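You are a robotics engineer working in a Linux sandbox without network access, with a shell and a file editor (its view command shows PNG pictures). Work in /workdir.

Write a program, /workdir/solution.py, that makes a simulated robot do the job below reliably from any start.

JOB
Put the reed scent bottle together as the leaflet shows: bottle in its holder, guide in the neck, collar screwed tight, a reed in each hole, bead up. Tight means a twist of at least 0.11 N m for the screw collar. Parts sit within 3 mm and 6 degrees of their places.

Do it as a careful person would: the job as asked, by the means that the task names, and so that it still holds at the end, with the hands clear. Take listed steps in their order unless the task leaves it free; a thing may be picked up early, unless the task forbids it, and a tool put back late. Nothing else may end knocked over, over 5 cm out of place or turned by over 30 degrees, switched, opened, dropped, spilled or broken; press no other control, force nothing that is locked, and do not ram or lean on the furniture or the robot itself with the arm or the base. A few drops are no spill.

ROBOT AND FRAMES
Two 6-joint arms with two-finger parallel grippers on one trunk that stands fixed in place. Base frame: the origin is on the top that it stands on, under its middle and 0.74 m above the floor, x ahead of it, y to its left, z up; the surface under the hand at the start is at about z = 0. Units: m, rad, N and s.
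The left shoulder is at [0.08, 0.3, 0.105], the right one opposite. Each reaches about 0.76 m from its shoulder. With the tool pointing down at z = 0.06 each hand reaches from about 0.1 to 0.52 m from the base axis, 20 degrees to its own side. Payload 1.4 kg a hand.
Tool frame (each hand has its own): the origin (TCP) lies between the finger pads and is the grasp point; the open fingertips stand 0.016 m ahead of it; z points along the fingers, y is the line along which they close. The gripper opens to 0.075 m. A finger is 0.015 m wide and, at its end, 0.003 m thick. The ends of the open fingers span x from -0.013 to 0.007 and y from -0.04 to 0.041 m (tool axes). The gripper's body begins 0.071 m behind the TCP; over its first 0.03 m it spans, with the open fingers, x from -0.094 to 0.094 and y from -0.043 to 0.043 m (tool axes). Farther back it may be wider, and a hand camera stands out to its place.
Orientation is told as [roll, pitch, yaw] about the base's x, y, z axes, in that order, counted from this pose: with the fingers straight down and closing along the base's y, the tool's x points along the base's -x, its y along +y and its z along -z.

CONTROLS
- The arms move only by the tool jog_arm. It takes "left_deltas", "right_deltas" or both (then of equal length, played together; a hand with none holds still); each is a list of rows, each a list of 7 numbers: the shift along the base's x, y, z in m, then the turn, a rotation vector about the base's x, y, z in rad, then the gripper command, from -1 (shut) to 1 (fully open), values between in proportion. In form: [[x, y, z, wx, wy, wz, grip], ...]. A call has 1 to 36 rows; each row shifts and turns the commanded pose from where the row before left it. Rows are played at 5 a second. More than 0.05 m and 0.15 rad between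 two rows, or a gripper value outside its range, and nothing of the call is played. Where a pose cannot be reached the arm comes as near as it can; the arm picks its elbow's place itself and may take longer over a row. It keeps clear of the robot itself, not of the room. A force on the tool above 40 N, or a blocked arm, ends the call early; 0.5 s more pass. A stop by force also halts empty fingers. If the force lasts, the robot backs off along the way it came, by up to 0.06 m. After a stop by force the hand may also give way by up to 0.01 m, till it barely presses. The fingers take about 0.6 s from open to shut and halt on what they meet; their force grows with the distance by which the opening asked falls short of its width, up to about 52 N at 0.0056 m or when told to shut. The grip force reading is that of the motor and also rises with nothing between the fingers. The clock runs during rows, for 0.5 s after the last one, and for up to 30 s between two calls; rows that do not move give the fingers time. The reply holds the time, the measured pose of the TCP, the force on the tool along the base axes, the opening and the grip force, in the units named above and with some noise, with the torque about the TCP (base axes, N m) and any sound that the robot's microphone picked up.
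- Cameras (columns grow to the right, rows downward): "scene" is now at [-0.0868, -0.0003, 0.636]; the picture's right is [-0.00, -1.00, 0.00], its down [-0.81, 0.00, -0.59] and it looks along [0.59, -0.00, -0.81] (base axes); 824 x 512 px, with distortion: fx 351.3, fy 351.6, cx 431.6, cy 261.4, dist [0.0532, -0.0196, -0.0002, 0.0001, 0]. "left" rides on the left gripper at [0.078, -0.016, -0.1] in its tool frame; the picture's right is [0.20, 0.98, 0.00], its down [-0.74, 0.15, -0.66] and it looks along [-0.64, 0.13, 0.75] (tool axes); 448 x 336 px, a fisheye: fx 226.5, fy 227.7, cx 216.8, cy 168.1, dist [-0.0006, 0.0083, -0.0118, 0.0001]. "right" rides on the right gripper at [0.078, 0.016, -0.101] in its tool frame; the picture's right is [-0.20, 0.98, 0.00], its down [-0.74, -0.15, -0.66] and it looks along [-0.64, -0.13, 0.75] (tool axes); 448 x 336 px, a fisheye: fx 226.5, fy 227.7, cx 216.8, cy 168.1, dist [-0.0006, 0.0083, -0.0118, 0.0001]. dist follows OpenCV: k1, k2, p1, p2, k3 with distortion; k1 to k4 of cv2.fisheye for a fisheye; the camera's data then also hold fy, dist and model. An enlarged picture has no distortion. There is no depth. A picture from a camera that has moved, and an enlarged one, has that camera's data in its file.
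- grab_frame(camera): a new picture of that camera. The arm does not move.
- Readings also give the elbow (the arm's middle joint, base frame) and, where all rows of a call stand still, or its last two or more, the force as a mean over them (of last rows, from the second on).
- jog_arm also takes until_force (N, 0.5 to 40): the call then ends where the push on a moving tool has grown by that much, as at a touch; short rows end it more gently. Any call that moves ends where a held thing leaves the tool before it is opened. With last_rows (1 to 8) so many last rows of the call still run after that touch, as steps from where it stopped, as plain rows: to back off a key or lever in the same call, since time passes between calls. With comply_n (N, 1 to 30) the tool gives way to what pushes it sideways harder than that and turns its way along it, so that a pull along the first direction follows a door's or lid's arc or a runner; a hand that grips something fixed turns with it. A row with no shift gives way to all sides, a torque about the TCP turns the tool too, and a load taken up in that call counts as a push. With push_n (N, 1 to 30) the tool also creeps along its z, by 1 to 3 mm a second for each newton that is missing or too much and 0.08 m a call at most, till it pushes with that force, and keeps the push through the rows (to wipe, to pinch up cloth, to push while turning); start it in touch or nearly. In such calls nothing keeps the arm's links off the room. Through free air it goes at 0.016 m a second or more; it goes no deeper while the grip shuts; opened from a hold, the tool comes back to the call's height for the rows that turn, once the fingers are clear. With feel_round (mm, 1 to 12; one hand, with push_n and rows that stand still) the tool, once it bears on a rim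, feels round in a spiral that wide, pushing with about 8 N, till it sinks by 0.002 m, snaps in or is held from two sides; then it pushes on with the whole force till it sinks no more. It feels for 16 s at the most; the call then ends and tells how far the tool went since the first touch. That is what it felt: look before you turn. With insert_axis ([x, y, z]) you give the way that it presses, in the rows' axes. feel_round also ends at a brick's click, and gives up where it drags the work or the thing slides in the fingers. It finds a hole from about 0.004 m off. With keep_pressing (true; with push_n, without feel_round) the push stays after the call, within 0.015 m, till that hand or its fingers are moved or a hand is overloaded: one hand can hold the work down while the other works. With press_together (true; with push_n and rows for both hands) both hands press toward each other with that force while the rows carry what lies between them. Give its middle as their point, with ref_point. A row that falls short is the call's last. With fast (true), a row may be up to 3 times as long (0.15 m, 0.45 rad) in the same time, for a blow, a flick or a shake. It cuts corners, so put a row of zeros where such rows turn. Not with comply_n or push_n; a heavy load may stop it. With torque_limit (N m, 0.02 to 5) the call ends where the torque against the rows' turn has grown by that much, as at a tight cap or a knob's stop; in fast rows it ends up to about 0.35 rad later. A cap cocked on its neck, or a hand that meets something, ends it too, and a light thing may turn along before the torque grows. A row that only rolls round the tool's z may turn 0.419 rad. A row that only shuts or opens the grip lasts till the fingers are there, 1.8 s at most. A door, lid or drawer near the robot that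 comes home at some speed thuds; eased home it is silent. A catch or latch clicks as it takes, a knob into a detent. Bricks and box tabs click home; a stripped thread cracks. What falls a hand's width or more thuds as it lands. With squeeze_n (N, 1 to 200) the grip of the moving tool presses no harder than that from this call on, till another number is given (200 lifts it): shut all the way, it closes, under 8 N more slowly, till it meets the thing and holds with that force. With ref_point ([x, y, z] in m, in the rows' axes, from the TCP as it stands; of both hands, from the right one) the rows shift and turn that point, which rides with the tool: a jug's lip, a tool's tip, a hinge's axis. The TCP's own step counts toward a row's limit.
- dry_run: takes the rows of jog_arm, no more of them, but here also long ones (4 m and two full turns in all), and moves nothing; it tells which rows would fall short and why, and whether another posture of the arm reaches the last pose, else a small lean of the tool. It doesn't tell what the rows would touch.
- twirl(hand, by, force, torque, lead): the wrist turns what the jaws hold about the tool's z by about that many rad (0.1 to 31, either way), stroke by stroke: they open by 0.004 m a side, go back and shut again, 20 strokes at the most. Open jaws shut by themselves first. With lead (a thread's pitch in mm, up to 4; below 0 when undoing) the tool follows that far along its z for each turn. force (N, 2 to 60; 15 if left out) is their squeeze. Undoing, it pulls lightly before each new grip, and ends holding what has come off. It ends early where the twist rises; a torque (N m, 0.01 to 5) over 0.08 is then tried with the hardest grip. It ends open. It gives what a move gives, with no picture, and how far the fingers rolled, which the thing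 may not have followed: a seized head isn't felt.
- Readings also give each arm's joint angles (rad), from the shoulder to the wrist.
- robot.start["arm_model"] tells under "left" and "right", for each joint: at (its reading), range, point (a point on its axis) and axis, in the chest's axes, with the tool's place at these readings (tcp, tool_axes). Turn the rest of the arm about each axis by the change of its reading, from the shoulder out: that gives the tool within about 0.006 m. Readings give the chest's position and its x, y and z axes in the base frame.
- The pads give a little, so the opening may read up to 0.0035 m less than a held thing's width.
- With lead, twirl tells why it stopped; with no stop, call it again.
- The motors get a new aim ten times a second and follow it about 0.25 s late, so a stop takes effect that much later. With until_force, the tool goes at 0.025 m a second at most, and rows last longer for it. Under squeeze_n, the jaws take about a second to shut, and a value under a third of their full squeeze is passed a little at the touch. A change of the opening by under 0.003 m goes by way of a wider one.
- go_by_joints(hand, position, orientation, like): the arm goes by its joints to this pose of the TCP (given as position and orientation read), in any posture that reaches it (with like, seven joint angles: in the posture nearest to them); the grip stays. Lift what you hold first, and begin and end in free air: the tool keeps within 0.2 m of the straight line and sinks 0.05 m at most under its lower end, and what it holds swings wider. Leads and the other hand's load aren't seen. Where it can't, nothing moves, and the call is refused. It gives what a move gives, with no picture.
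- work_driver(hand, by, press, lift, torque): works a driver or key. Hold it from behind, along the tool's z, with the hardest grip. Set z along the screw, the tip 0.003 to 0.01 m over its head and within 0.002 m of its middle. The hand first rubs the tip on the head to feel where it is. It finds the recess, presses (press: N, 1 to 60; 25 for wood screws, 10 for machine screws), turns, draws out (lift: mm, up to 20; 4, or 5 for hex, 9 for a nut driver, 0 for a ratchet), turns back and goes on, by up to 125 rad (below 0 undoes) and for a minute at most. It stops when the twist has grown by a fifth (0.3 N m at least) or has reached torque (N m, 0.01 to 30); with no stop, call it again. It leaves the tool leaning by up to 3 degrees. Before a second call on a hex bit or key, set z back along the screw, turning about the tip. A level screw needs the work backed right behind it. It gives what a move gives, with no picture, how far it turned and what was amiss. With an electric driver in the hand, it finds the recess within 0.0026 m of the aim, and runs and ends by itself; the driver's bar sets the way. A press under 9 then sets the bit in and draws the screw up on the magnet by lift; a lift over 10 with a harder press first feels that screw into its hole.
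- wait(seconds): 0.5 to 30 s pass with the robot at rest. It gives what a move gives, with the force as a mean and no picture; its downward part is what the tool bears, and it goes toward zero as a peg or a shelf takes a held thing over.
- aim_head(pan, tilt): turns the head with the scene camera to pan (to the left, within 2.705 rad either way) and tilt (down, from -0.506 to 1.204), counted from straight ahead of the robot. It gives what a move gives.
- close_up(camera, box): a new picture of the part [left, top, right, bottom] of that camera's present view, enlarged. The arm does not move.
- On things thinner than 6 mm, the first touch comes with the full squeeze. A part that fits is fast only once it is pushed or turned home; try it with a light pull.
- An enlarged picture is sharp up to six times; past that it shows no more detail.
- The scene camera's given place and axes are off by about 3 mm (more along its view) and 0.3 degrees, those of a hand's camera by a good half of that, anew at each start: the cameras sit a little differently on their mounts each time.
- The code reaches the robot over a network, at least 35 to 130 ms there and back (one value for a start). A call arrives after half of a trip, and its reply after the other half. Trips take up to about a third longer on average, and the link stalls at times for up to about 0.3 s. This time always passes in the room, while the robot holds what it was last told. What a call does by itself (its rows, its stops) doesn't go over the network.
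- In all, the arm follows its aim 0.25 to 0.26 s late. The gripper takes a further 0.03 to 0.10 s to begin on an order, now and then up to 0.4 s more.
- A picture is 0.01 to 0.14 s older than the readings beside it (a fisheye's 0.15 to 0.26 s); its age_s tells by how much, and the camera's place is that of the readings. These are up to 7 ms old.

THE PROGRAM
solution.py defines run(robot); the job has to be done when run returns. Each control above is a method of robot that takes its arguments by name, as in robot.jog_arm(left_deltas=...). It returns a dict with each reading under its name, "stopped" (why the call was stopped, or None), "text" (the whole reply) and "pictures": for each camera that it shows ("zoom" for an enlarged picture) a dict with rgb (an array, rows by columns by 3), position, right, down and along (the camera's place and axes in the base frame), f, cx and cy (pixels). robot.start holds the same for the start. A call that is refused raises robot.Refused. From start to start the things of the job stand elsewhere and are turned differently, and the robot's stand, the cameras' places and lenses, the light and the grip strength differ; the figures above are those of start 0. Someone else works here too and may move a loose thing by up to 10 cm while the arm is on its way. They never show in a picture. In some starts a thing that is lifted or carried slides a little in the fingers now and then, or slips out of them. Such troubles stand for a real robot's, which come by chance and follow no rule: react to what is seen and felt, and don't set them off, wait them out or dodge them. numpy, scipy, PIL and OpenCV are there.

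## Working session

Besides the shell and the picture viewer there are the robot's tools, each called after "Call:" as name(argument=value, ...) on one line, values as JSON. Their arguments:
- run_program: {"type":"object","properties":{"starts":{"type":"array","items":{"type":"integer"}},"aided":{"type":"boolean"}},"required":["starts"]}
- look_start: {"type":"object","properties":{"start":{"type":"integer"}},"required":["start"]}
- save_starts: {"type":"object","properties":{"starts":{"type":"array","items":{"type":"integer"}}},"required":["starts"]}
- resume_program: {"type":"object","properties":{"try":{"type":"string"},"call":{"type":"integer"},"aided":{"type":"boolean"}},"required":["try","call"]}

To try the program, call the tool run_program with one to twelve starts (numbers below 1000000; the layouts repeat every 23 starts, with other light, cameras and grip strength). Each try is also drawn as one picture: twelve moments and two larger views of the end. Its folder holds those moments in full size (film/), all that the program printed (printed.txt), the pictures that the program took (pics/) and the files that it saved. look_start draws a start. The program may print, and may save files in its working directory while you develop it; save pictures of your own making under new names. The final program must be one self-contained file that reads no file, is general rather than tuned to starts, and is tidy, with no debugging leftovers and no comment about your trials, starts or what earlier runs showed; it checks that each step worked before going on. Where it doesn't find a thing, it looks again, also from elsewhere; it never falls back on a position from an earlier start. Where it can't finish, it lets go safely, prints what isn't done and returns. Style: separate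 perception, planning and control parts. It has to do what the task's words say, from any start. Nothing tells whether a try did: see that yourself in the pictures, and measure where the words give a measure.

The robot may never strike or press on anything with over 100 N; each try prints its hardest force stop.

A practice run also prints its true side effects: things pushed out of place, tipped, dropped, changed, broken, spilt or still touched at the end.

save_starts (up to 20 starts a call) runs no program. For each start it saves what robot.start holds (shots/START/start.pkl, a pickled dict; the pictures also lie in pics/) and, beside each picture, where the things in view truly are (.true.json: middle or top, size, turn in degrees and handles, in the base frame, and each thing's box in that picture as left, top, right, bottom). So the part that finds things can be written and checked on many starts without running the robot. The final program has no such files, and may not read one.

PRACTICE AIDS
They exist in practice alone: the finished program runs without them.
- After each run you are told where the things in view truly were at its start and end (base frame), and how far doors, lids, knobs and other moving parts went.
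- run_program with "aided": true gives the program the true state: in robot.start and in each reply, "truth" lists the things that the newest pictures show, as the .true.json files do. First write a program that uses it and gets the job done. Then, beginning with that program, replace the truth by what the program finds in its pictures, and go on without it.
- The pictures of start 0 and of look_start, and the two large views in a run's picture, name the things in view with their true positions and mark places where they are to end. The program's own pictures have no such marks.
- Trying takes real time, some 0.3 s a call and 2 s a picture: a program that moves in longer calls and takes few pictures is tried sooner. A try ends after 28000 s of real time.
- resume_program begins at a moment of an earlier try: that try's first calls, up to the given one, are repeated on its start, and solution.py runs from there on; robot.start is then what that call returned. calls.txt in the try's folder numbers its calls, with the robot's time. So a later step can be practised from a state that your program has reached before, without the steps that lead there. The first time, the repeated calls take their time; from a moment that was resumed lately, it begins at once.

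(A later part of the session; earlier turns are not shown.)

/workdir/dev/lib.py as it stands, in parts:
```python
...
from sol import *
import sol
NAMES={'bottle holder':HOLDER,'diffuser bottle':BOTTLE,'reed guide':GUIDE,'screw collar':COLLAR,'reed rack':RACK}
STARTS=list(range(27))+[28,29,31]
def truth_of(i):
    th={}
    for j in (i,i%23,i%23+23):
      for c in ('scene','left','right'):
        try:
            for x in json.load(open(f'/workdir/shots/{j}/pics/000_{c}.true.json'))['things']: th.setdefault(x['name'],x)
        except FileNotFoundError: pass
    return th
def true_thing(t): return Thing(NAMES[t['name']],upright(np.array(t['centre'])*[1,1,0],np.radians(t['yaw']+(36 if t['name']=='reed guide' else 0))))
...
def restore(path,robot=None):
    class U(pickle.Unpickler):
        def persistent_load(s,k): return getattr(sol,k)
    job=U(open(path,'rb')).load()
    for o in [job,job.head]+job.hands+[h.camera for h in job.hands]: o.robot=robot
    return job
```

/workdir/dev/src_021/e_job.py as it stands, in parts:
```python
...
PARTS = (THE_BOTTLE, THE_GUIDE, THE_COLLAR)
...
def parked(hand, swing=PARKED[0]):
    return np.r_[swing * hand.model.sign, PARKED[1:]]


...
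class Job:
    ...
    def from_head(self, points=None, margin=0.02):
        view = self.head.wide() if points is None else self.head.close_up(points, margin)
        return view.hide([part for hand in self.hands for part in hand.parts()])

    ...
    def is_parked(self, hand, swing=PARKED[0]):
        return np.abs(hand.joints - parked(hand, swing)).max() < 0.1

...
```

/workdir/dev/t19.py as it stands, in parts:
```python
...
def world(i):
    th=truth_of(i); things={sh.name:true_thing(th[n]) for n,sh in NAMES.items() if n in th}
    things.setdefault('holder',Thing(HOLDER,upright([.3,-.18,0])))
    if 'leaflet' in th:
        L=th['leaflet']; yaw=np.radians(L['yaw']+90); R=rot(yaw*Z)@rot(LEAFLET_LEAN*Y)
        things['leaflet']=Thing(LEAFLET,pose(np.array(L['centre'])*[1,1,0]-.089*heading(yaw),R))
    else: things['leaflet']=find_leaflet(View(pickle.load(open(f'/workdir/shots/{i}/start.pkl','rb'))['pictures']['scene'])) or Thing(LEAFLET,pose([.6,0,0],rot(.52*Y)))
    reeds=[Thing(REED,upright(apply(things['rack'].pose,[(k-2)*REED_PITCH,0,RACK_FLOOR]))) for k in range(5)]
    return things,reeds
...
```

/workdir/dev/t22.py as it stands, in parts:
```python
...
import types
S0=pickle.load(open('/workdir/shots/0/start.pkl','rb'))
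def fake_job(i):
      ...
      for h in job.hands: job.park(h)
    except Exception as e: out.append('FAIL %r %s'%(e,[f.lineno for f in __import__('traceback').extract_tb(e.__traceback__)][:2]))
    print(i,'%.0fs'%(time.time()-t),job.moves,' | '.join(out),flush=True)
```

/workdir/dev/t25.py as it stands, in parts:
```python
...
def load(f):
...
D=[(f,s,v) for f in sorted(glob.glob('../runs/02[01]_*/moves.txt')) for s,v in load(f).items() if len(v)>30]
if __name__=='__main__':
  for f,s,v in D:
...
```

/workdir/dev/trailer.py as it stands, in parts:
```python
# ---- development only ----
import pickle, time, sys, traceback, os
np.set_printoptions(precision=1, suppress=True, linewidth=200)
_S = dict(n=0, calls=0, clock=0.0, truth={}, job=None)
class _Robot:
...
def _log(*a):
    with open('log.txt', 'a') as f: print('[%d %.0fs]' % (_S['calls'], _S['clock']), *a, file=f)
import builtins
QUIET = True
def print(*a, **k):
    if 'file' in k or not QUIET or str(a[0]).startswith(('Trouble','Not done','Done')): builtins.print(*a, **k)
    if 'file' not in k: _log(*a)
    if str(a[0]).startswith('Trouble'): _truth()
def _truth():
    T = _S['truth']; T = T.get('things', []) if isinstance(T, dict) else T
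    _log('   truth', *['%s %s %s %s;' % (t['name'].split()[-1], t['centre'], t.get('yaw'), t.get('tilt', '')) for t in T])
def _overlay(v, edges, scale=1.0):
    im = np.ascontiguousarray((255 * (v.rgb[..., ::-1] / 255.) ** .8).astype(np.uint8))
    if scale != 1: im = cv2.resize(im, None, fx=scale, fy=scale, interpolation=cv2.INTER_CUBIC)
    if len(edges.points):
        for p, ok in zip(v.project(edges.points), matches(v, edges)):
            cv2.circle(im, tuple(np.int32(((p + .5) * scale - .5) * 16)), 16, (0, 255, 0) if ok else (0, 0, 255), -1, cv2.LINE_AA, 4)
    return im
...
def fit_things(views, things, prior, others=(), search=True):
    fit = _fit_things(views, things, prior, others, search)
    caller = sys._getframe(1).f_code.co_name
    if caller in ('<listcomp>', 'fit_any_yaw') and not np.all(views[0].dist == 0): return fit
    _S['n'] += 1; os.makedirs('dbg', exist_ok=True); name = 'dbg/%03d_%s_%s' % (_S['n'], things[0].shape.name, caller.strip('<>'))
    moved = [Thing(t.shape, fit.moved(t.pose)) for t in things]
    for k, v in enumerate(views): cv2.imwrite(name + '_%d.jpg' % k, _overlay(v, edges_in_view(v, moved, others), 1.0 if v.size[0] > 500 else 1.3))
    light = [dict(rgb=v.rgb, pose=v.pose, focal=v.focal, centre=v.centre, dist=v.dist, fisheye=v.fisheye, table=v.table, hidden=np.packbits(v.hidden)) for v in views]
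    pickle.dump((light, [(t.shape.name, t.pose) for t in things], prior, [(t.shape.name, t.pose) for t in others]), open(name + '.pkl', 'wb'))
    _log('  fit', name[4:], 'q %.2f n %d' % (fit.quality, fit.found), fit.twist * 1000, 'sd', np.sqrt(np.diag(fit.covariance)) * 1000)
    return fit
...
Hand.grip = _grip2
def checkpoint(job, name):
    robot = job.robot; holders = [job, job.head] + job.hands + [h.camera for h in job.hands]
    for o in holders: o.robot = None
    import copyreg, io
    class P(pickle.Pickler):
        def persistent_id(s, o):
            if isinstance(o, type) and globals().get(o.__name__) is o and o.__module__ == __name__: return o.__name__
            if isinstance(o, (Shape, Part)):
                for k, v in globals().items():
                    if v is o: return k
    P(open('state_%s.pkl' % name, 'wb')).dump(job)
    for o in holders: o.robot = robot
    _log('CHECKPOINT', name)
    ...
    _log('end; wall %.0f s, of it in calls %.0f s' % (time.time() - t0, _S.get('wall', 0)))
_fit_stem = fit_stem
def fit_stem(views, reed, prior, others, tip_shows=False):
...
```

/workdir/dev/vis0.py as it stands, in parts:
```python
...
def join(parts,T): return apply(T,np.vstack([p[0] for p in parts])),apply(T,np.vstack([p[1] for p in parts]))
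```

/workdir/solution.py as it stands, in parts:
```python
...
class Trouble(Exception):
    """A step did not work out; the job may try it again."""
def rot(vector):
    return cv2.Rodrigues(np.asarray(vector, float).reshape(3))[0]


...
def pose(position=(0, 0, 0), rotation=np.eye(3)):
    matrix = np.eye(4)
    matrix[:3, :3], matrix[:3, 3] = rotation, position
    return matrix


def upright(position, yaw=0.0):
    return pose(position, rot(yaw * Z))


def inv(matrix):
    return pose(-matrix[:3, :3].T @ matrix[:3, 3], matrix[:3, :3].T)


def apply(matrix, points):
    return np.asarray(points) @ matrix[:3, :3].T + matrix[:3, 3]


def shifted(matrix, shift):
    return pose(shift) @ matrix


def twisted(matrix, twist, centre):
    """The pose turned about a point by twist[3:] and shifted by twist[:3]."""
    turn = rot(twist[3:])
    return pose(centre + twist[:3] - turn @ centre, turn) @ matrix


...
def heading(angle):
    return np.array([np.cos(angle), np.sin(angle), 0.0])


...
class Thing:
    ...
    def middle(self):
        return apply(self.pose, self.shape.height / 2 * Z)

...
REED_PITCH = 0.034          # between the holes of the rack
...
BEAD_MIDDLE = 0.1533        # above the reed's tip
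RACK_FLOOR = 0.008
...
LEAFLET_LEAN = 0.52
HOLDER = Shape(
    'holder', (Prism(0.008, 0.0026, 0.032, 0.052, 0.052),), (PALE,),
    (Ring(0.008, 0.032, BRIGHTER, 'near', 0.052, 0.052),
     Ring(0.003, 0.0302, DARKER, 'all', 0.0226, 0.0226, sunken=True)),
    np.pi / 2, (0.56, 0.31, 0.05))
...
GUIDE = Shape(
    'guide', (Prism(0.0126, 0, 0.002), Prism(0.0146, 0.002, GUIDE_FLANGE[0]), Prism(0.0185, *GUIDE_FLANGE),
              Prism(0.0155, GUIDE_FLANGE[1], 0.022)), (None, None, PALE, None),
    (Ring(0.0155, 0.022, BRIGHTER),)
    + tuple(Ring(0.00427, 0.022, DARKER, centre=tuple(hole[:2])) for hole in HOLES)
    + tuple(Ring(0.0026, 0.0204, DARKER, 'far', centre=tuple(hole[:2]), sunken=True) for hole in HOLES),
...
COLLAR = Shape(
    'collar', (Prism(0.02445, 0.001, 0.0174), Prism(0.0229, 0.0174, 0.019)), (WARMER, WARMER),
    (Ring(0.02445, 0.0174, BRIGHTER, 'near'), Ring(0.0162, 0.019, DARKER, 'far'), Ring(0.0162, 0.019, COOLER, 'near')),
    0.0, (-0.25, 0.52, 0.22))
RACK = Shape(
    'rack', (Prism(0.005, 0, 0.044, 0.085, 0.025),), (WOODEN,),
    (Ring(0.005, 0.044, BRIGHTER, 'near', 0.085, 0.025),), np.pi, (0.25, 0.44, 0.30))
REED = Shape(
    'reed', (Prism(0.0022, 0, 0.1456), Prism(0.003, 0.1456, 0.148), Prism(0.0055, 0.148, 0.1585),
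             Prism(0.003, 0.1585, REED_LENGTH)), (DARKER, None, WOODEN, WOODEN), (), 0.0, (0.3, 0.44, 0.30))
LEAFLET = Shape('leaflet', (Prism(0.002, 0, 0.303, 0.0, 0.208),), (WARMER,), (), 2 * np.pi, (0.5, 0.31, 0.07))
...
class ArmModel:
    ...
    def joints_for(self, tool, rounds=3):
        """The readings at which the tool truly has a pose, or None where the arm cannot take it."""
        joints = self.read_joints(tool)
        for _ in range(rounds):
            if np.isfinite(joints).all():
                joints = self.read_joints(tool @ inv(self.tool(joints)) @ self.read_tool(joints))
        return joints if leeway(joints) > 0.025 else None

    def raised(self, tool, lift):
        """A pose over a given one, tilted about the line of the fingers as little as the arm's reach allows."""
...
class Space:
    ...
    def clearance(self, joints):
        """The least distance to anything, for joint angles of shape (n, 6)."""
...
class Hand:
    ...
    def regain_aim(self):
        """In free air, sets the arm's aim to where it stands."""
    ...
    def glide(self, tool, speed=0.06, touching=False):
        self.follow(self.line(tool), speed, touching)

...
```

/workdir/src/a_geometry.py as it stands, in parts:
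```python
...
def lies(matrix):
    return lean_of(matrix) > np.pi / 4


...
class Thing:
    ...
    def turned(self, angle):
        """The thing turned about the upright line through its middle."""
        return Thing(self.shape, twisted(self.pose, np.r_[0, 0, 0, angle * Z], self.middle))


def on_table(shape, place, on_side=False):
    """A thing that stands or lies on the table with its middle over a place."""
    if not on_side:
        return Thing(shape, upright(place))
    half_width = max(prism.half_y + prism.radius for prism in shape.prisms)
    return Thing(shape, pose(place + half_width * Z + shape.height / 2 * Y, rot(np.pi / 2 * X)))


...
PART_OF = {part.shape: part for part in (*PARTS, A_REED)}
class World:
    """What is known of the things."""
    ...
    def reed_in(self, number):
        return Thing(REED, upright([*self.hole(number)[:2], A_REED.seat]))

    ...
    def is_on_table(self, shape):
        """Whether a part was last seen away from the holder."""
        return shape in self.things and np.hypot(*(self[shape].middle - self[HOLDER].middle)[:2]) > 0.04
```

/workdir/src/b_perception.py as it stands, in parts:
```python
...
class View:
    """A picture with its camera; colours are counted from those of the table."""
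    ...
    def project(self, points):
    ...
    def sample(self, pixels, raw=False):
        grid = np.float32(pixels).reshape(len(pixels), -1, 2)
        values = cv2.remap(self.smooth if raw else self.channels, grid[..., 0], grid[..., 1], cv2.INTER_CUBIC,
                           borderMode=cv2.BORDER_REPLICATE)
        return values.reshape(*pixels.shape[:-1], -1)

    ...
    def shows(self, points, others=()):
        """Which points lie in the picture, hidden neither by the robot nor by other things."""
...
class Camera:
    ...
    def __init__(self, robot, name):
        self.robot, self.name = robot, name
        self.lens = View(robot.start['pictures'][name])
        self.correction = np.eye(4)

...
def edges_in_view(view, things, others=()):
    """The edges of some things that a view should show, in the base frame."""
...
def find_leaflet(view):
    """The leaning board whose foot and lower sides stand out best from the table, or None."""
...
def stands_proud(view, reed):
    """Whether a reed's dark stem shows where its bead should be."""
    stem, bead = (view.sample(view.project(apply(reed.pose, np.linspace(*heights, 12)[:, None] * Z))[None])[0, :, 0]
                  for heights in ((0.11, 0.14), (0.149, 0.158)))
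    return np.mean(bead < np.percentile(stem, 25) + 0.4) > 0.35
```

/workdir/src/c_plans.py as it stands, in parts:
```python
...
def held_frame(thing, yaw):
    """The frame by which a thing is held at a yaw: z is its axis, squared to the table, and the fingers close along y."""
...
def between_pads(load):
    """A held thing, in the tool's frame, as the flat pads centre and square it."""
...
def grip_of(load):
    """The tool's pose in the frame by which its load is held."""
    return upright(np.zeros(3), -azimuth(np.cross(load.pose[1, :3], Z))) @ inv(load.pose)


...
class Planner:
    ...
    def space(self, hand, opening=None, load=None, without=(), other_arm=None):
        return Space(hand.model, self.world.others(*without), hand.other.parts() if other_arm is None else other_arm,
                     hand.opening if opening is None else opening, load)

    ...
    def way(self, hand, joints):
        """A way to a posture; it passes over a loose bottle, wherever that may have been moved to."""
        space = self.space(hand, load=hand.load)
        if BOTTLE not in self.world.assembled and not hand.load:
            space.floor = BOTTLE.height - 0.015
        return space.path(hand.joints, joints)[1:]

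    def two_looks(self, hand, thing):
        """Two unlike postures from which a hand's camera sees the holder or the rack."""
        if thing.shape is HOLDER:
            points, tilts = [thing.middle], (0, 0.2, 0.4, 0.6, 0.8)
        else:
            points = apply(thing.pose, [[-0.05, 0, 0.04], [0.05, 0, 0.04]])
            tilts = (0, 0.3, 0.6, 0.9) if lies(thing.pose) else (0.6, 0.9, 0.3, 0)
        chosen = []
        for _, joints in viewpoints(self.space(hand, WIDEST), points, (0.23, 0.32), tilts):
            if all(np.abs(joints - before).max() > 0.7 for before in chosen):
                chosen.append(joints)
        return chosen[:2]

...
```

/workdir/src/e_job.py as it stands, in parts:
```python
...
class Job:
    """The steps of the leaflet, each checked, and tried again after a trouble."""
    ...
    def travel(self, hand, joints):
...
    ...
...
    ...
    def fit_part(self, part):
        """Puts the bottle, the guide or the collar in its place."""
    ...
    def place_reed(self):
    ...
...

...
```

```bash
        self.lookout, self.lookout_flaws = None, 0.0    # the hand that stands watching the guide
        self.doubts = []

    # ---- Getting about ------------------------------------------------------

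    def travel(self, hand, joints):
        """Goes to a posture; a watching arm that is in the way is parked first."""
        if joints is None:
            raise Trouble(f'the {hand.side} arm cannot reach that far')
        if self.lookout is hand.other and self.planner.space(hand, load=hand.load).gap_to_other_arm(joints) < 0.04:
            self.park(hand.other)
        try:
            way = self.planner.way(hand, joints)
        except Trouble:
            if self.lookout is not hand.other:
                raise
            self.park(hand.other)
            way = self.planner.way(hand, joints)
        hand.follow(way, 0.11 if hand.load else 0.16, rest=3)

    def park(self, hand, swing=PARKED[0]):
        if self.lookout is hand:
            self.lookout = None
        if not hand.is_parked(swing):
            self.travel(hand, hand.parked(swing))
        hand.regain_aim()

    def calibrate(self, hand, shape=HOLDER):
        """Learns an arm's errors from two looks at the holder or the rack, unless that is done."""
        if (hand, shape) in self.calibrated:
            return
        hand.open_to(WIDEST)
        for joints in self.planner.two_looks(hand, self.world[shape]):
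            self.travel(hand, joints)
            self.observer.look_at(hand, self.world[shape], FIXED if shape is HOLDER else STANDING, 0.03)
        self.calibrated.add((hand, shape))

    # ---- Finding things -----------------------------------------------------

    def look_around(self, is_seen):
        """Tries to see something in a wide view, if need be with the head aimed and the arms parked elsewhere."""
        if is_seen(self.observer.overview()):
            return True
        try:
            for swing, pan, tilt in OTHER_LOOKS:
                for hand in self.hands:
                    self.park(hand, swing)
                if is_seen(self.observer.overview(pan, tilt)):
                    return True
            return False
        finally:
            self.observer.overview()
            for hand in self.hands:
                self.park(hand)

    def survey(self, *shapes):
        missing = list(shapes)

        def all_seen(wide):
            for shape in list(missing):
                if self.observer.find(shape, wide, missing):
                    missing.remove(shape)
            return not missing

        if not self.look_around(all_seen):
            raise Trouble(f'the {missing[0].name} is not to be seen')

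    def survey_reeds(self):
        self.world.reeds = []
        self.look_around(lambda wide: self.observer.find_reeds())

    def follow_holder(self):
        if not self.observer.holder_is_near():
            self.survey(HOLDER)

    def first_survey(self):
        leaflet = find_leaflet(self.observer.overview())
        if leaflet is not None:
            self.world.note(leaflet)
        self.survey(HOLDER)
        self.observer.level_head()
        self.survey(RACK, BOTTLE, GUIDE, COLLAR)
        self.survey_reeds()

    # ---- Bottle, guide and collar ---------------------------------------------

    def take_hold(self, hand, thing):
        """Shuts the fingers on a thing that lies between them."""
        part = PART_OF[thing.shape]
        hand.grip(part.squeeze)
        if abs(hand.opening + 0.001 - part.width) > 0.003:
            raise Trouble(f'the fingers did not close on the {part.shape.name} as they should')
        hand.load = between_pads(thing.moved(inv(hand.tool)))

    def pick(self, hand, part, tilt, yaw):
        clear = part.shape.height - part.tip_height

        def grasp():
            return held_frame(self.world[part.shape], yaw) @ part.grip(tilt)

        hand.open_to(part.opening)
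        self.travel(hand, hand.model.joints_for(hand.model.raised(grasp(), max(0.045, clear + 0.015))))
        for lift in (min(clear + 0.004, 0.02), 0):
            self.world.note(self.observer.look_at(hand, self.world[part.shape], LOOSE, 0.02 if lift else 0.01))
            hand.glide(shifted(grasp(), lift * Z))
        hand.line_up(grasp(), np.zeros(3), [0.0012, 0.0012, 0.0007, 0.025, 0.025, 0.03])
        self.take_hold(hand, self.world[part.shape])
        del self.world.things[part.shape]
        hand.glide(shifted(hand.tool, 0.045 * Z))
        self.observer.measure_load(hand, hand.close_up(hand.held.hull, 0.008), afresh=True)

    def let_go(self, hand, thing):
        """Opens the fingers and rises from the held thing, which is left as given."""
        part, hand.load = PART_OF[thing.shape], None
        if part is A_REED:
            self.world.reeds.append(thing)
        else:
            self.world.note(thing)
        hand.open_to(part.width + 0.016)
        hand.glide(hand.model.raised(hand.tool, part.shape.height - part.tip_height + 0.014))

    def set_down(self, hand, stop, yaw):
        """Leaves the held thing on the table."""
        tool = held_frame(stop, yaw) @ grip_of(hand.load)
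        self.travel(hand, hand.model.joints_for(shifted(tool, 0.035 * Z)))
        hand.glide(shifted(tool, 0.008 * Z))
        hand.dip(hand.load.middle, stop.middle[2] - (0.0 if stop.shape is REED else 0.006))
        self.let_go(hand, hand.held)

    def put(self, hand, part, yaw):
        """Lowers the held part into its place and lets go."""
        holder = self.world[HOLDER]

        def tool_at(lift):
            place = apply(holder.pose, (part.seat + lift) * Z)
            held_yaw = hand.load.moved(tool_holding(hand.load, place, yaw)).yaw
            return tool_holding(hand.load, place, yaw + (wrap(holder.yaw - held_yaw, np.pi / 2) if part is THE_BOTTLE else 0))

        self.travel(hand, hand.model.joints_for(tool_at(part.clear + 0.018)))
        holder = self.observer.look_at_holder(hand)
        hand.glide(tool_at(part.rim + 0.005))
        tolerance = [0.0006, 0.0006, 0.0016, 0.015, 0.015, 0.015 if part is THE_BOTTLE else 0.2]
        for _ in range(4):
            holder = self.observer.look_at_holder(hand)
            if not hand.line_up(tool_at(part.rim), hand.load.position, tolerance, hover=0.005):
                break
        hand.dip(hand.load.position, holder.position[2] + part.seat + part.rim - 0.005, tries=2)
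        hand.glide(tool_at(-0.003), 0.025, touching=True)
        holder = self.observer.look_at_holder(hand)
        miss = apply(inv(holder.pose), hand.held.position) - part.seat * Z
        dbg('seen at', miss * 1000)
        if np.linalg.norm(miss) > 0.003:
            raise Trouble(f'the {part.shape.name} did not go home')
        self.let_go(hand, hand.held.moved(self.world[HOLDER].pose @ inv(holder.pose)))

    def fit_part(self, part):
        """Puts the bottle, the guide or the collar in its place."""
        for _ in range(5):
            miss = np.inf if self.world.is_on_table(part.shape) else self.observer.height_in_place(part.shape, part.seat)
            if miss < 0.0022:
                self.world.assembled.append(part.shape)
                return
            if miss == np.inf:
                self.survey(part.shape)
            plan = self.planner.plan_transfer(part)
            dbg(part.shape.name, plan.hand.side, plan.tilt, plan.take_yaw, plan.put_yaw, plan.stop and plan.stop.middle * 1000)
            self.calibrate(plan.hand)
            self.pick(plan.hand, part, plan.tilt, plan.take_yaw)
            if plan.stop is None:
                self.put(plan.hand, part, plan.put_yaw)
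            else:
                self.set_down(plan.hand, plan.stop, plan.put_yaw)
            self.park(plan.hand)
        raise Trouble(f'the {part.shape.name} does not sit in its place')

    # ---- Screwing the collar tight ----------------------------------------------

    def find_collar(self, hand):
        """The collar's place for the hand; its height also checks how far it is still to be turned."""
        place = self.observer.look_at_collar(hand)
        by_height = THREAD_TURN * (1 + (self.world[COLLAR].position[2] - THE_COLLAR.seat) / THREAD_DEPTH)
        dbg('turn left', self.turn_left, 'by height', by_height)
        self.turn_left = np.clip(self.turn_left, by_height - 1.6, by_height + 1.6)
        return place

    def tighten(self):
        """Screws the collar down in long strokes, then in small steps till the twist says that it is tight."""
        hand, tilt, first, last = self.planner.plan_strokes()
        dbg('strokes', hand.side, tilt, first, last)
        grip, yaw = THE_COLLAR.grip(tilt), (first + last) / 2
        self.calibrate(hand)
        hand.open_to(THE_COLLAR.opening)
        self.travel(hand, hand.model.joints_for(hand.model.raised(upright(self.world[COLLAR].position, yaw) @ grip, 0.04)))
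        place = self.find_collar(hand)
        hand.glide(upright(place, yaw) @ grip)
        twists = []
        while not is_tight(twists):
            start = min(first, max(last + self.turn_left + 0.8, (first + last) / 2))
            hand.swing(upright(place, yaw) @ grip, place, start - yaw)
            place, yaw = self.find_collar(hand), start
            hand.line_up(upright(place, yaw) @ grip, np.zeros(3), [0.001, 0.001, 0.0013, 0.025, 0.025, 0.03])
            hand.grip(THE_COLLAR.squeeze)
            while not is_tight(twists) and yaw - last > 0.03:
                if len(twists) > 50:
                    raise Trouble('the collar does not get tight')
                turn = min(max(self.turn_left - 0.15, 0.04), yaw - last)
                sink = THREAD_PITCH * turn / (2 * np.pi) * Z
                hand.swing(upright(place, yaw) @ grip, place, -turn, -sink, touching=True)
                place, yaw = place - sink, yaw - turn
                twists.append(hand.torque[2])
                self.turn_left -= turn
                dbg('  turned %.2f left %.2f twist %.2f' % (turn, self.turn_left, twists[-1]))
            self.world.note(Thing(COLLAR, upright([*self.world[COLLAR].position[:2], place[2]])))
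            hand.open_to(THE_COLLAR.opening)
        hand.glide(hand.model.raised(hand.tool, 0.04))
        self.park(hand)
        self.follow_holder()
        if self.observer.height_in_place(COLLAR, THE_COLLAR.seat - THREAD_DEPTH) > 0.0018:
            raise Trouble('the collar is stiff but not down')
        self.tightened = True

    # ---- Reeds --------------------------------------------------------------

    def prepare_reeds(self):
        """Measures the guide's holes and the reeds in the rack."""
        if self.observer.height_in_place(GUIDE, THE_GUIDE.seat) > 0.0022:
            raise Trouble('the guide does not show in the neck')
        self.survey(RACK)
        self.survey_reeds()

    def take_reed(self):
        """Takes a reed by its bead and draws it out of the rack. Gives the hand that holds it."""
        hand, reed, tilt, yaw = self.planner.plan_reed(self.observer.head.lens.eye)
        if self.lookout is not hand.other:
            self.lookout = None
            self.park(hand.other)
        dbg('reed', hand.side, tilt, yaw, reed.position * 1000)
        self.calibrate(hand)
        self.calibrate(hand, RACK)
        hand.open_to(A_REED.opening)

        def grasp():
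            return held_frame(reed, yaw) @ A_REED.grip(tilt)

        self.travel(hand, hand.model.joints_for(shifted(grasp(), 0.04 * Z)))
        self.observer.look_at_reed(hand, reed)
        hand.glide(shifted(grasp(), 0.018 * Z))
        hand.glide(grasp(), 0.04)
        hand.line_up(grasp(), np.zeros(3), [0.0015, 0.0015, 0.0012, 0.025, 0.025, 0.04])
        self.take_hold(hand, reed)
        self.world.reeds.remove(reed)
        taken_at = hand.tool
        for shift in self.planner.way_out(reed):
            hand.glide(shifted(taken_at, shift), 0.05, touching=True)
        return hand

    def bring_reed(self, hand):
        """Takes the held reed to beside the guide and the other hand to where it can watch. Gives the plan."""
        watcher = hand.other
        tolerated = self.lookout_flaws + 1 if self.lookout is watcher else -np.inf
        plan = self.planner.plan_insertion(hand, self.observer.head.lens.eye, tolerated)
        dbg('  hole', plan.hole, 'yaw %.2f' % plan.yaw, 'flaws %.2f' % plan.flaws, (plan.stage - self.world.guide_top) * 1000)
        lookout = watcher.joints if plan.lookout is None else plan.lookout
        self.travel(hand, hand.model.joints_for(tool_holding(hand.load, plan.stage, plan.yaw)))
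        if plan.lookout is not None or self.lookout is not watcher:
            watcher.open_to(WIDEST)
            self.travel(watcher, lookout)
            self.observer.begin_watch(watcher)
            self.lookout, self.lookout_flaws = watcher, plan.flaws
        return plan

    def enter_hole(self, hand, plan, earlier):
        """Brings the held reed's tip over its hole and a little way into it."""
        def tool_at(height):
            return tool_holding(hand.load, [*self.world.hole(plan.hole)[:2], height], plan.yaw)

        top = self.world.guide_top[2]
        hand.glide(tool_holding(hand.load, plan.stage, plan.yaw))
        hand.glide(tool_at(top + 0.011), 0.04)
        for _ in range(5):
            self.observer.measure_reed(hand, earlier)
            if not hand.line_up(tool_at(top), hand.load.position, [0.0008, 0.0008, 0.002, 0.02, 0.02, 0.2], hover=0.008, tries=4):
                break
        hand.dip(hand.load.position, top - 0.009, tries=3)
        self.observer.measure_reed(hand, earlier)
        miss = apply(inv(hand.held.pose), self.world.hole(plan.hole))
        dbg('  in hole', miss * 1000, 'lean %.3f' % lean_of(hand.held.pose))
        if np.hypot(*miss[:2]) > 0.0022 or miss[2] < 0.004:
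            raise Trouble('the reed missed its hole')

    def lower_reed(self, hand, plan):
        """Lowers a reed that has entered its hole as far as the other beads leave room for the fingers."""
        height = A_REED.seat + max(REED_LENGTH + 0.003 - (hand.fingertip - hand.held.position)[2], 0)
        tool = tool_holding(hand.load, [*self.world.hole(plan.hole)[:2], height], plan.yaw)
        self.world.placed[plan.hole], hand.load = self.world.reed_in(plan.hole), None
        hand.glide(tool, 0.04, touching=True)

    def settle_reed(self, hand, number, earlier):
        """Checks that a reed has gone down its hole, and taps it where its bead has caught on the others."""
        for _ in range(3):
            reed, is_proud = self.observer.look_at_hole(hand.other, number, earlier)
            if reed is None:
                break
            self.world.placed[number] = reed
            if not is_proud:
                return
            dbg('Trouble: proud')
            hand.open_to(0.004)
            top, fingertip = apply(reed.pose, REED_LENGTH * Z), apply(inv(hand.tool), hand.fingertip)
            hand.glide(shifted(hand.tool, top + 0.03 * Z - hand.fingertip))
            hand.dip(fingertip, top[2] + 0.002)
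            hand.glide(shifted(hand.tool, 0.04 * Z))
        if number not in self.world.placed:
            raise Trouble('the reed has fallen beside its hole')
        self.doubts.append('one reed was not seen to go all the way down')

    def place_reed(self):
        hand = next((hand for hand in self.hands if hand.load), None) or self.take_reed()
        plan = self.bring_reed(hand)
        earlier = self.observer.measure_reed(hand)
        try:
            self.enter_hole(hand, plan, earlier)
            self.lower_reed(hand, plan)
        except Trouble as trouble:
            if hand.load:
                raise
            print(f'Trouble: {trouble}.')
        hand.open_to(A_REED.opening)
        hand.glide(shifted(hand.tool, 0.04 * Z))
        hand.regain_aim()
        self.settle_reed(hand, plan.hole, earlier)

    # ---- Troubles -----------------------------------------------------------

    def withdraw(self, hand, keep_reed=True):
        """Takes a hand up from its work and parks it, having left on the table what it holds."""
        if hand.load is None and hand.command == -1:
            hand.open_to(hand.opening + 0.016)
        if not hand.is_parked() and hand is not self.lookout:
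            with suppress(Trouble):
                hand.glide(hand.model.raised(hand.tool, 0.04), touching=True)
            hand.regain_aim()
        if hand.load and not (keep_reed and hand.load.shape is REED):
            self.set_down(hand, *self.planner.plan_rest(hand))
        self.park(hand)

    def recover(self):
        """Clears the view and finds again whatever may have been moved."""
        for hand in sorted(self.hands, key=lambda hand: hand is not self.lookout):
            self.withdraw(hand)
        self.follow_holder()
        self.survey(RACK, *(part.shape for part in PARTS if part.shape not in self.world.assembled
                            and self.observer.height_in_place(part.shape, part.seat) == np.inf))
        self.survey_reeds()

    def persist(self, step, *arguments):
        for count in range(TRIES):
            try:
                if count:
                    self.recover()
                return step(*arguments)
            except self.troubles as trouble:
                print(f'Trouble: {trouble}.')
        raise Trouble(f'{TRIES} tries in a row went wrong')

    def assemble(self):
        for hand in self.hands:
            hand.rise_and_park()
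        self.persist(self.first_survey)
        for part in PARTS:
            self.persist(self.fit_part, part)
        self.persist(self.tighten)
        self.persist(self.prepare_reeds)
        while len(self.world.placed) < REED_COUNT:
            self.persist(self.place_reed)

    def clear_hands(self):
        """Leaves on the table whatever is still held, and parks both arms."""
        for hand in [hand for hand in self.hands if hand.load] + [*self.hands] * 2:
            with suppress(*self.troubles):
                self.withdraw(hand, keep_reed=False)

    def report(self):
        undone = [f'the {part.shape.name} is not in place' for part in PARTS if part.shape not in self.world.assembled]
        if not self.tightened:
            undone.append('the collar is not tight')
        if len(self.world.placed) < REED_COUNT:
            undone.append(f'{REED_COUNT - len(self.world.placed)} of the reeds are not in the guide')
        undone += [f'the {hand.side} hand still holds the {hand.load.shape.name}' for hand in self.hands if hand.load]
        print(f'Not done: {"; ".join(undone)}.' if undone else 'Done: the reed scent bottle is put together.')
        for doubt in self.doubts:
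            print(f'Not sure: {doubt}.')


def run(robot):
    job = Job(robot)
    try:
        job.assemble()
    except job.troubles as trouble:
        print(f'Giving up: {trouble}.')
    finally:
        job.clear_hands()
        job.report()
EOF
ls src; cat > dev/build.py <<'EOF'
import glob,sys,re
src=''.join(open(f).read() for f in sorted(glob.glob('/workdir/src/[a-z]_*.py')))
if sys.argv[1]!='final':
    src+='\n\n'+open(sys.argv[1]).read()+open('/workdir/dev/trailer.py').read()
else:
    src=''.join(l for l in src.splitlines(True) if not l.strip().startswith('dbg('))
open('/workdir/solution.py','w').write(src)
compile(src,'solution.py','exec'); print(len(src.split('\n')),'lines')
EOF
```

```text
a_geometry.py
b_perception.py
b_watch.py
c_planning.py
c_plans.py
d_control.py
e_job.py
```

```bash
cd /workdir; python3 - <<'EOF'
p='src/e_job.py'; s=open(p).read()
s=s.replace("""        if not hand.is_parked() and hand is not self.lookout:
            with suppress(Trouble):
                hand.glide(hand.model.raised(hand.tool, 0.04), touching=True)
            hand.regain_aim()
""","""        if not hand.is_parked():
            with suppress(Trouble):
                hand.glide(self.planner.plan_rise(hand), touching=True)
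            hand.regain_aim()
""")
s=s.replace("""        for hand in sorted(self.hands, key=lambda hand: hand is not self.lookout):
            self.withdraw(hand)
""","""        for hand in self.worker_first():
            self.withdraw(hand)
""")
s=s.replace("""        for hand in [hand for hand in self.hands if hand.load] + [*self.hands] * 2:
""","""        for hand in self.worker_first() * 2:
""")
s=s.replace("""    def withdraw(self, hand, keep_reed=True):""","""    def worker_first(self):
        return sorted(self.hands, key=lambda hand: hand is self.lookout)

    def withdraw(self, hand, keep_reed=True):""")
open(p,'w').write(s)
p='src/c_plans.py'; s=open(p).read()
s=s.replace("""    def two_looks(self""","""    def plan_rise(self, hand):
        \"\"\"A pose straight over the hand's, if the arm has room there.\"\"\"
        above = hand.model.raised(hand.tool, 0.04)
        now, then = self.space(hand).clearance(np.array([hand.joints, hand.model.joints_for(above, rounds=1)]))
        if then < min(now - 0.003, 0.015):
            raise Trouble(f'the {hand.side} arm has no room to rise')
        return above

    def two_looks(self""")
open(p,'w').write(s)
p='src/b_perception.py'; s=open(p).read()
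s=s.replace("""    stem, bead = (view.sample(view.project(apply(reed.pose, np.linspace(*heights, 12)[:, None] * Z))[None])[0, :, 0]
                  for heights in ((0.11, 0.14), (0.149, 0.158)))
    return np.mean(bead < np.percentile(stem, 25) + 0.4) > 0.35
""","""    points = apply(reed.pose, np.linspace((0.11, 0.149), (0.14, 0.158), 12).T[..., None] * Z)
    stem, bead = view.sample(view.project(points))[..., 0]
    return view.shows(points[1]).all() and np.mean(bead < np.percentile(stem, 25) + 0.4) > 0.35
""")
open(p,'w').write(s)

p='dev/trailer.py'; s=open(p).read()
s=s.replace("""import builtins
QUIET = True
def print(*a, **k):
    if 'file' in k or not QUIET or str(a[0]).startswith(('Trouble','Not done','Done')): builtins.print(*a, **k)
    if 'file' not in k: _log(*a)
    if str(a[0]).startswith('Trouble'): _truth()
""","""import builtins
def print(*a, **k):
    builtins.print(*a, **k)
    if 'file' not in k: _log(*a)
    if str(a[0]).startswith('Trouble'): _truth()
def dbg(*a):
    print(*a) if str(a[0]).startswith('Trouble') else _log(*a)
""")
a=s.index("def checkpoint(job, name):"); b=s.index("_fit_stem = fit_stem")
s=s[:a]+'''def _holders(job): return [job.observer, job.observer.head, *job.hands] + [h.camera for h in job.hands]
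def checkpoint(job, name):
    robot = job.observer.robot; job.troubles = None
    for o in _holders(job): o.robot = None
    class P(pickle.Pickler):
        def persistent_id(s, o):
            if isinstance(o, type) and globals().get(o.__name__) is o and o.__module__ == __name__: return o.__name__
            if isinstance(o, (Shape, Part)):
                for k, v in globals().items():
                    if v is o: return k
    P(open('state_%s.pkl' % name, 'wb')).dump(job)
    for o in _holders(job): o.robot = robot
    job.troubles = Trouble, robot.Refused
    _log('CHECKPOINT', name)
def restore(path, robot):
    class U(pickle.Unpickler):
        def persistent_load(s, k): return globals()[k]
    job = U(open(path, 'rb')).load()
    for o in _holders(job): o.robot = robot
    job.troubles = Trouble, robot.Refused
    return job
_prepare = Job.prepare_reeds
def _prepare2(self): _prepare(self); checkpoint(self, 'tight')
Job.prepare_reeds = _prepare2
_recover = Job.recover
def _recover2(self):
    _S['rec'] = _S.get('rec', 0) + 1
    if _S['rec'] < 4: checkpoint(self, 'rec%d' % _S['rec'])
    _recover(self)
Job.recover = _recover2
_report = Job.report
def _report2(self):
    if GUIDE in self.world.things: self.observer.from_head(self.world[GUIDE].hull, .1)
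    _truth(); _report(self)
Job.report = _report2
_run = run
def run(robot):
    t0 = time.time(); robot = _Robot(robot)
    try: MAIN(robot)
    except Exception: traceback.print_exc(file=sys.stdout)
    _log('end; wall %.0f s, of it in calls %.0f s' % (time.time() - t0, _S.get('wall', 0)))
'''+'''def _light(v): return dict(rgb=v.rgb, pose=v.pose, focal=v.focal, centre=v.centre, dist=v.dist, fisheye=v.fisheye, table=v.table, hidden=np.packbits(v.hidden))
_fit_stem = fit_stem
def fit_stem(views, reed, prior, others, earlier=(None, None), pivot=BEAD_MIDDLE, tip_shows=False):
    fit = _fit_stem(views, reed, prior, others, earlier, pivot, tip_shows)
    _S['n'] += 1; os.makedirs('dbg', exist_ok=True); name = 'dbg/%03d_stem_%s' % (_S['n'], sys._getframe(1).f_code.co_name)
    moved = Thing(REED, fit.moved(reed.pose))
    for k, v in enumerate(views): cv2.imwrite(name + '_%d.jpg' % k, _overlay(v, edges_in_view(v, [moved], others)[::2], 1.0 if v.size[0] > 500 else 1.3))
    pickle.dump(([_light(v) for v in views], [(reed.shape.name, reed.pose)], prior, [(t.shape.name, t.pose) for t in others]), open(name + '.pkl', 'wb'))
    _log('  stem', name[4:], 'q %.2f n %d' % (fit.quality, fit.found), fit.twist * 1000, 'sd', np.sqrt(np.diag(fit.covariance)) * 1000, 'tip', (moved.position - reed.position) * 1000)
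    return fit
'''
s=s.replace("""    _S['n'] += 1; os.makedirs('dbg', exist_ok=True); name = 'dbg/%03d_%s_%s' % (_S['n'], things[0].shape.name, caller.strip('<>'))
""","""    if caller == 'guide_in' and fit.quality > .85:
        _log('  guide q %.2f' % fit.quality, fit.twist * 1000); return fit
    _S['n'] += 1; os.makedirs('dbg', exist_ok=True); name = 'dbg/%03d_%s_%s' % (_S['n'], things[0].shape.name, caller.strip('<>'))
""")
open(p,'w').write(s)
open('dev/m1.py','w').write("""TRACED=['first_survey','calibrate','pick','put','set_down','park','tighten','recover','take_reed','bring_reed','settle_reed']
def MAIN(robot): _run(robot)
""")
p='dev/lib.py'; s=open(p).read()
s=s.replace("    for o in [job,job.head]+job.hands+[h.camera for h in job.hands]: o.robot=robot\n","    for o in [job.observer,job.observer.head,*job.hands]+[h.camera for h in job.hands]: o.robot=robot\n    job.troubles=(Trouble,)\n")
s=s.replace("import sol\n","import sol\nsol.dbg=lambda *a:None\n")
open(p,'w').write(s)
EOF
python3 dev/build.py dev/m1.py; python3 -m pyflakes solution.py 2>&1 | head -20; du -sh runs; df -h /workdir | tail -1
cat > dev/t33.py <<'EOF'
from lib import *
import types
S0=pickle.load(open('/workdir/shots/0/start.pkl','rb'))
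def true_world(i):
    th=truth_of(i); W=World()
    for n,sh in NAMES.items():
        if n in th: W.things[sh]=true_thing(th[n])
    W.things.setdefault(HOLDER,Thing(HOLDER,upright([.3,-.18,0])))
    if 'leaflet' in th:
        L=th['leaflet']; yaw=np.radians(L['yaw']+90)
        W.things[LEAFLET]=Thing(LEAFLET,pose(np.array(L['centre'])*[1,1,0]-.089*heading(yaw),rot(yaw*Z)@rot(LEAFLET_LEAN*Y)))
    else: W.things[LEAFLET]=find_leaflet(View(pickle.load(open(f'/workdir/shots/{i}/start.pkl','rb'))['pictures']['scene'])) or Thing(LEAFLET,pose([.6,0,0],rot(.52*Y)))
    if th['reed rack']['tilt']>45: W.things[RACK]=on_table(RACK,np.array(th['reed rack']['centre'])*[1,1,0],True).turned(np.radians(89))
    R=W[RACK]
    for k in range(5):
        s=R.pose@pose([(k-2)*REED_PITCH,0,RACK_FLOOR]); W.reeds.append(Thing(REED,twisted(s,np.r_[0,0,0,.06*np.cross(Z,R.axis)],apply(s,.025*Z))))
    return W
def fake_job(i):
    robot=types.SimpleNamespace(start=S0,Refused=KeyboardInterrupt); job=Job(robot); W=true_world(i)
    job.world.things,job.world.reeds=W.things,W.reeds; job.moves=0; job.log=[]
    for h in job.hands:
        h.joints=h.parked()
        def follow(way,*a,h=h,**k): h.joints=way[-1]; job.moves+=len(way)
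        h.follow=follow; h.regain_aim=lambda:None; h.open_to=lambda o,h=h:setattr(h,'opening',o); h.close_up=lambda *a:None
        h.line_up=lambda *a,**k:False; h.grip=lambda f:None
    O=job.observer
    O.look_at=lambda hand,thing,*a:thing; O.measure_load=lambda *a,**k:None; O.look_at_holder=lambda h:job.world[HOLDER]
    O.look_at_reed=lambda *a:None; O.begin_watch=lambda w:None; O.measure_reed=lambda *a:None
    O.look_at_hole=lambda w,n,e:(job.world.reed_in(n),False)
    def hip(shape,height):
        t=job.world.things.get(shape); return 0.0 if t is not None and not job.world.is_on_table(shape) else np.inf
    O.height_in_place=hip
    def survey(*shapes):
        for s in shapes:
            t=job.world[s]
            job.world.things[s]=t.moved(pose((on_table(s,0*Z,lies(t.pose)).middle[2]-t.middle[2])*Z))
    job.survey=survey
    def take_hold(hand,thing): hand.opening=PART_OF[thing.shape].width; hand.load=between_pads(thing.moved(inv(hand.tool)))
    job.take_hold=take_hold
    def put(hand,part,yaw):
        seat=Thing(part.shape,job.world[HOLDER].pose@pose(part.seat*Z)); T=held_frame(seat,yaw)@grip_of(hand.load)
        job.travel(hand,hand.model.joints_for(shifted(T,(part.clear+.018)*Z))); hand.glide(T); job.let_go(hand,hand.held)
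    job.put=put
    sol.dbg=lambda *a:job.log.append(a)
    return job
if __name__=='__main__':
  for i in map(int,sys.argv[1:]):
    job=fake_job(i); t=time.time(); out=[]
    try:
        for p in PARTS:
            if p.shape in job.world.things: job.fit_part(p)
            else: job.world.things[p.shape]=Thing(p.shape,job.world[HOLDER].pose@pose(p.seat*Z)); job.world.assembled.append(p.shape)
        job.world.things[COLLAR]=job.world[COLLAR].moved(pose(-.006*Z))
        while len(job.world.placed)<5: job.place_reed()
        job.clear_hands()
    except Exception as e: out.append('FAIL %r %s'%(e,[f.lineno for f in __import__('traceback').extract_tb(e.__traceback__)]))
    print(i,'%.0fs'%(time.time()-t),job.moves,' '.join('%s%s%.2f%s'%(a[0][0],a[1][0],a[2],'*'*(a[0]!='reed' and a[5] is not None)) if a[0] in('bottle','guide','collar','reed') else a[3][6:9] if a[0]=='  hole' else '' for a in job.log),*out,flush=True)
EOF
cd dev; ./par.sh t33.py 19 0 1 2
```

```text
2538 lines
python3.13: No module named pyflakes
4.4G	runs
/dev/vda        252G  5.8G   76G   8% /
0 26s 228 bl0.15 gl0.30 cl0.30 rr0.90 0.5  rr0.90 0.5  rr0.90 0.5  rr0.90 0.5  rr0.90 0.5 
1 22s 222 br0.15 gr0.15 cr0.30 rr0.75 0.9  rr0.90 0.9  rr0.75 0.9  rr0.75 0.9  rr0.90 0.9 
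2 17s 87 br0.00 gr0.15 cr0.30 rr0.90 0.2  FAIL Trouble('the reed missed its hole') [54, 2325, 2292]
19 23s 238 br0.15 gr0.30 cr0.15 rr1.50 0.2  rr1.50 0.2  rr1.50 0.2  rr1.50 0.2  rr1.50 0.2 
```

Call:
run_program(starts=[19,4], aided=true)

```text
start 19: the program ran to its end; ended at 1115 s after 474 calls; force stops 0; side effects: none; picture: runs/022_start19/film.png
truly, at the start (base frame, m): diffuser bottle middle [0.221, 0.086, 0.044], turned -118.0 degrees; reed guide middle [0.187, 0.192, 0.011], turned 21.0 degrees; diffuser reed middle [0.214, -0.245, 0.027], turned -89.0 degrees; diffuser reed middle [0.214, -0.279, 0.027], turned -92.0 degrees; diffuser reed middle [0.213, -0.313, 0.027], turned 95.0 degrees; diffuser reed middle [0.213, -0.347, 0.027], turned -92.0 degrees; diffuser reed middle [0.212, -0.38, 0.027], turned -89.0 degrees; screw collar middle [0.121, 0.013, 0.01], turned -39.0 degrees; leaflet middle [0.484, -0.117, 0.133], turned -81.0 degrees; reed rack middle [0.146, -0.312, 0.03], turned -91.0 degrees; bottle holder middle [0.25, -0.08, 0.016], turned -90.0 degrees
truly, at the end (base frame, m): diffuser bottle middle [0.25, -0.08, 0.056], turned -92.0 degrees; reed guide middle [0.25, -0.08, 0.102], turned 14.0 degrees; diffuser reed middle [0.26, -0.084, 0.099], turned -59.0 degrees; diffuser reed middle [0.25, -0.09, 0.099], turned -24.0 degrees; diffuser reed middle [0.241, -0.082, 0.099], turned 66.0 degrees; diffuser reed middle [0.257, -0.072, 0.099], turned -21.0 degrees; diffuser reed middle [0.239, 0.053, 0.004], turned 45.0 degrees; screw collar middle [0.25, -0.08, 0.098], turned -70.0 degrees; reed rack middle [0.146, -0.312, 0.03], turned -91.0 degrees
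Trouble: the held reed is not to be seen.
Trouble: the held reed is not to be seen.
Trouble: the held reed is not to be seen.
Trouble: the held reed is not to be seen.
Trouble: the held reed is not to be seen.
Trouble: the held reed is not to be seen.
Trouble: the held reed is not to be seen.
Trouble: the held reed is not to be seen.
Trouble: the held reed is not to be seen.
Giving up: 5 tries in a row went wrong.
Not done: 1 of the reeds are not in the guide.

start 4: the program ran to its end; ended at 645 s after 317 calls; force stops 0; side effects: none; picture: runs/022_start4/film.png
truly, at the start (base frame, m): diffuser bottle middle [0.216, -0.052, 0.044], turned -5.0 degrees; reed guide middle [0.267, -0.377, 0.011], turned 161.0 degrees; diffuser reed middle [0.377, -0.32, 0.089], turned -96.0 degrees; diffuser reed middle [0.373, -0.354, 0.089], turned -96.0 degrees; diffuser reed middle [0.37, -0.388, 0.089], turned -96.0 degrees; diffuser reed middle [0.366, -0.422, 0.089], turned -96.0 degrees; diffuser reed middle [0.363, -0.456, 0.089], turned -96.0 degrees; screw collar middle [0.377, -0.082, 0.01], turned 131.0 degrees; reed rack middle [0.371, -0.388, 0.022], turned -96.0 degrees; bottle holder middle [0.25, -0.23, 0.016], turned -90.0 degrees
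truly, at the end (base frame, m): diffuser bottle middle [0.25, -0.23, 0.056], turned -91.0 degrees; reed guide middle [0.251, -0.23, 0.102], turned -172.0 degrees; diffuser reed middle [0.255, -0.239, 0.099], turned -73.0 degrees; diffuser reed middle [0.243, -0.237, 0.098], turned -66.0 degrees; diffuser reed middle [0.261, -0.228, 0.099], turned -59.0 degrees; diffuser reed middle [0.241, -0.225, 0.098], turned 7.0 degrees; diffuser reed middle [0.252, -0.219, 0.098], turned -49.0 degrees; screw collar middle [0.25, -0.23, 0.098], turned 115.0 degrees; reed rack middle [0.371, -0.388, 0.022], turned -96.0 degrees; bottle holder middle [0.25, -0.23, 0.016], turned -90.0 degrees; leaflet middle [0.536, -0.286, 0.133], turned -90.0 degrees
Trouble: the bottle has slipped out of the fingers.
Done: the reed scent bottle is put together.
```

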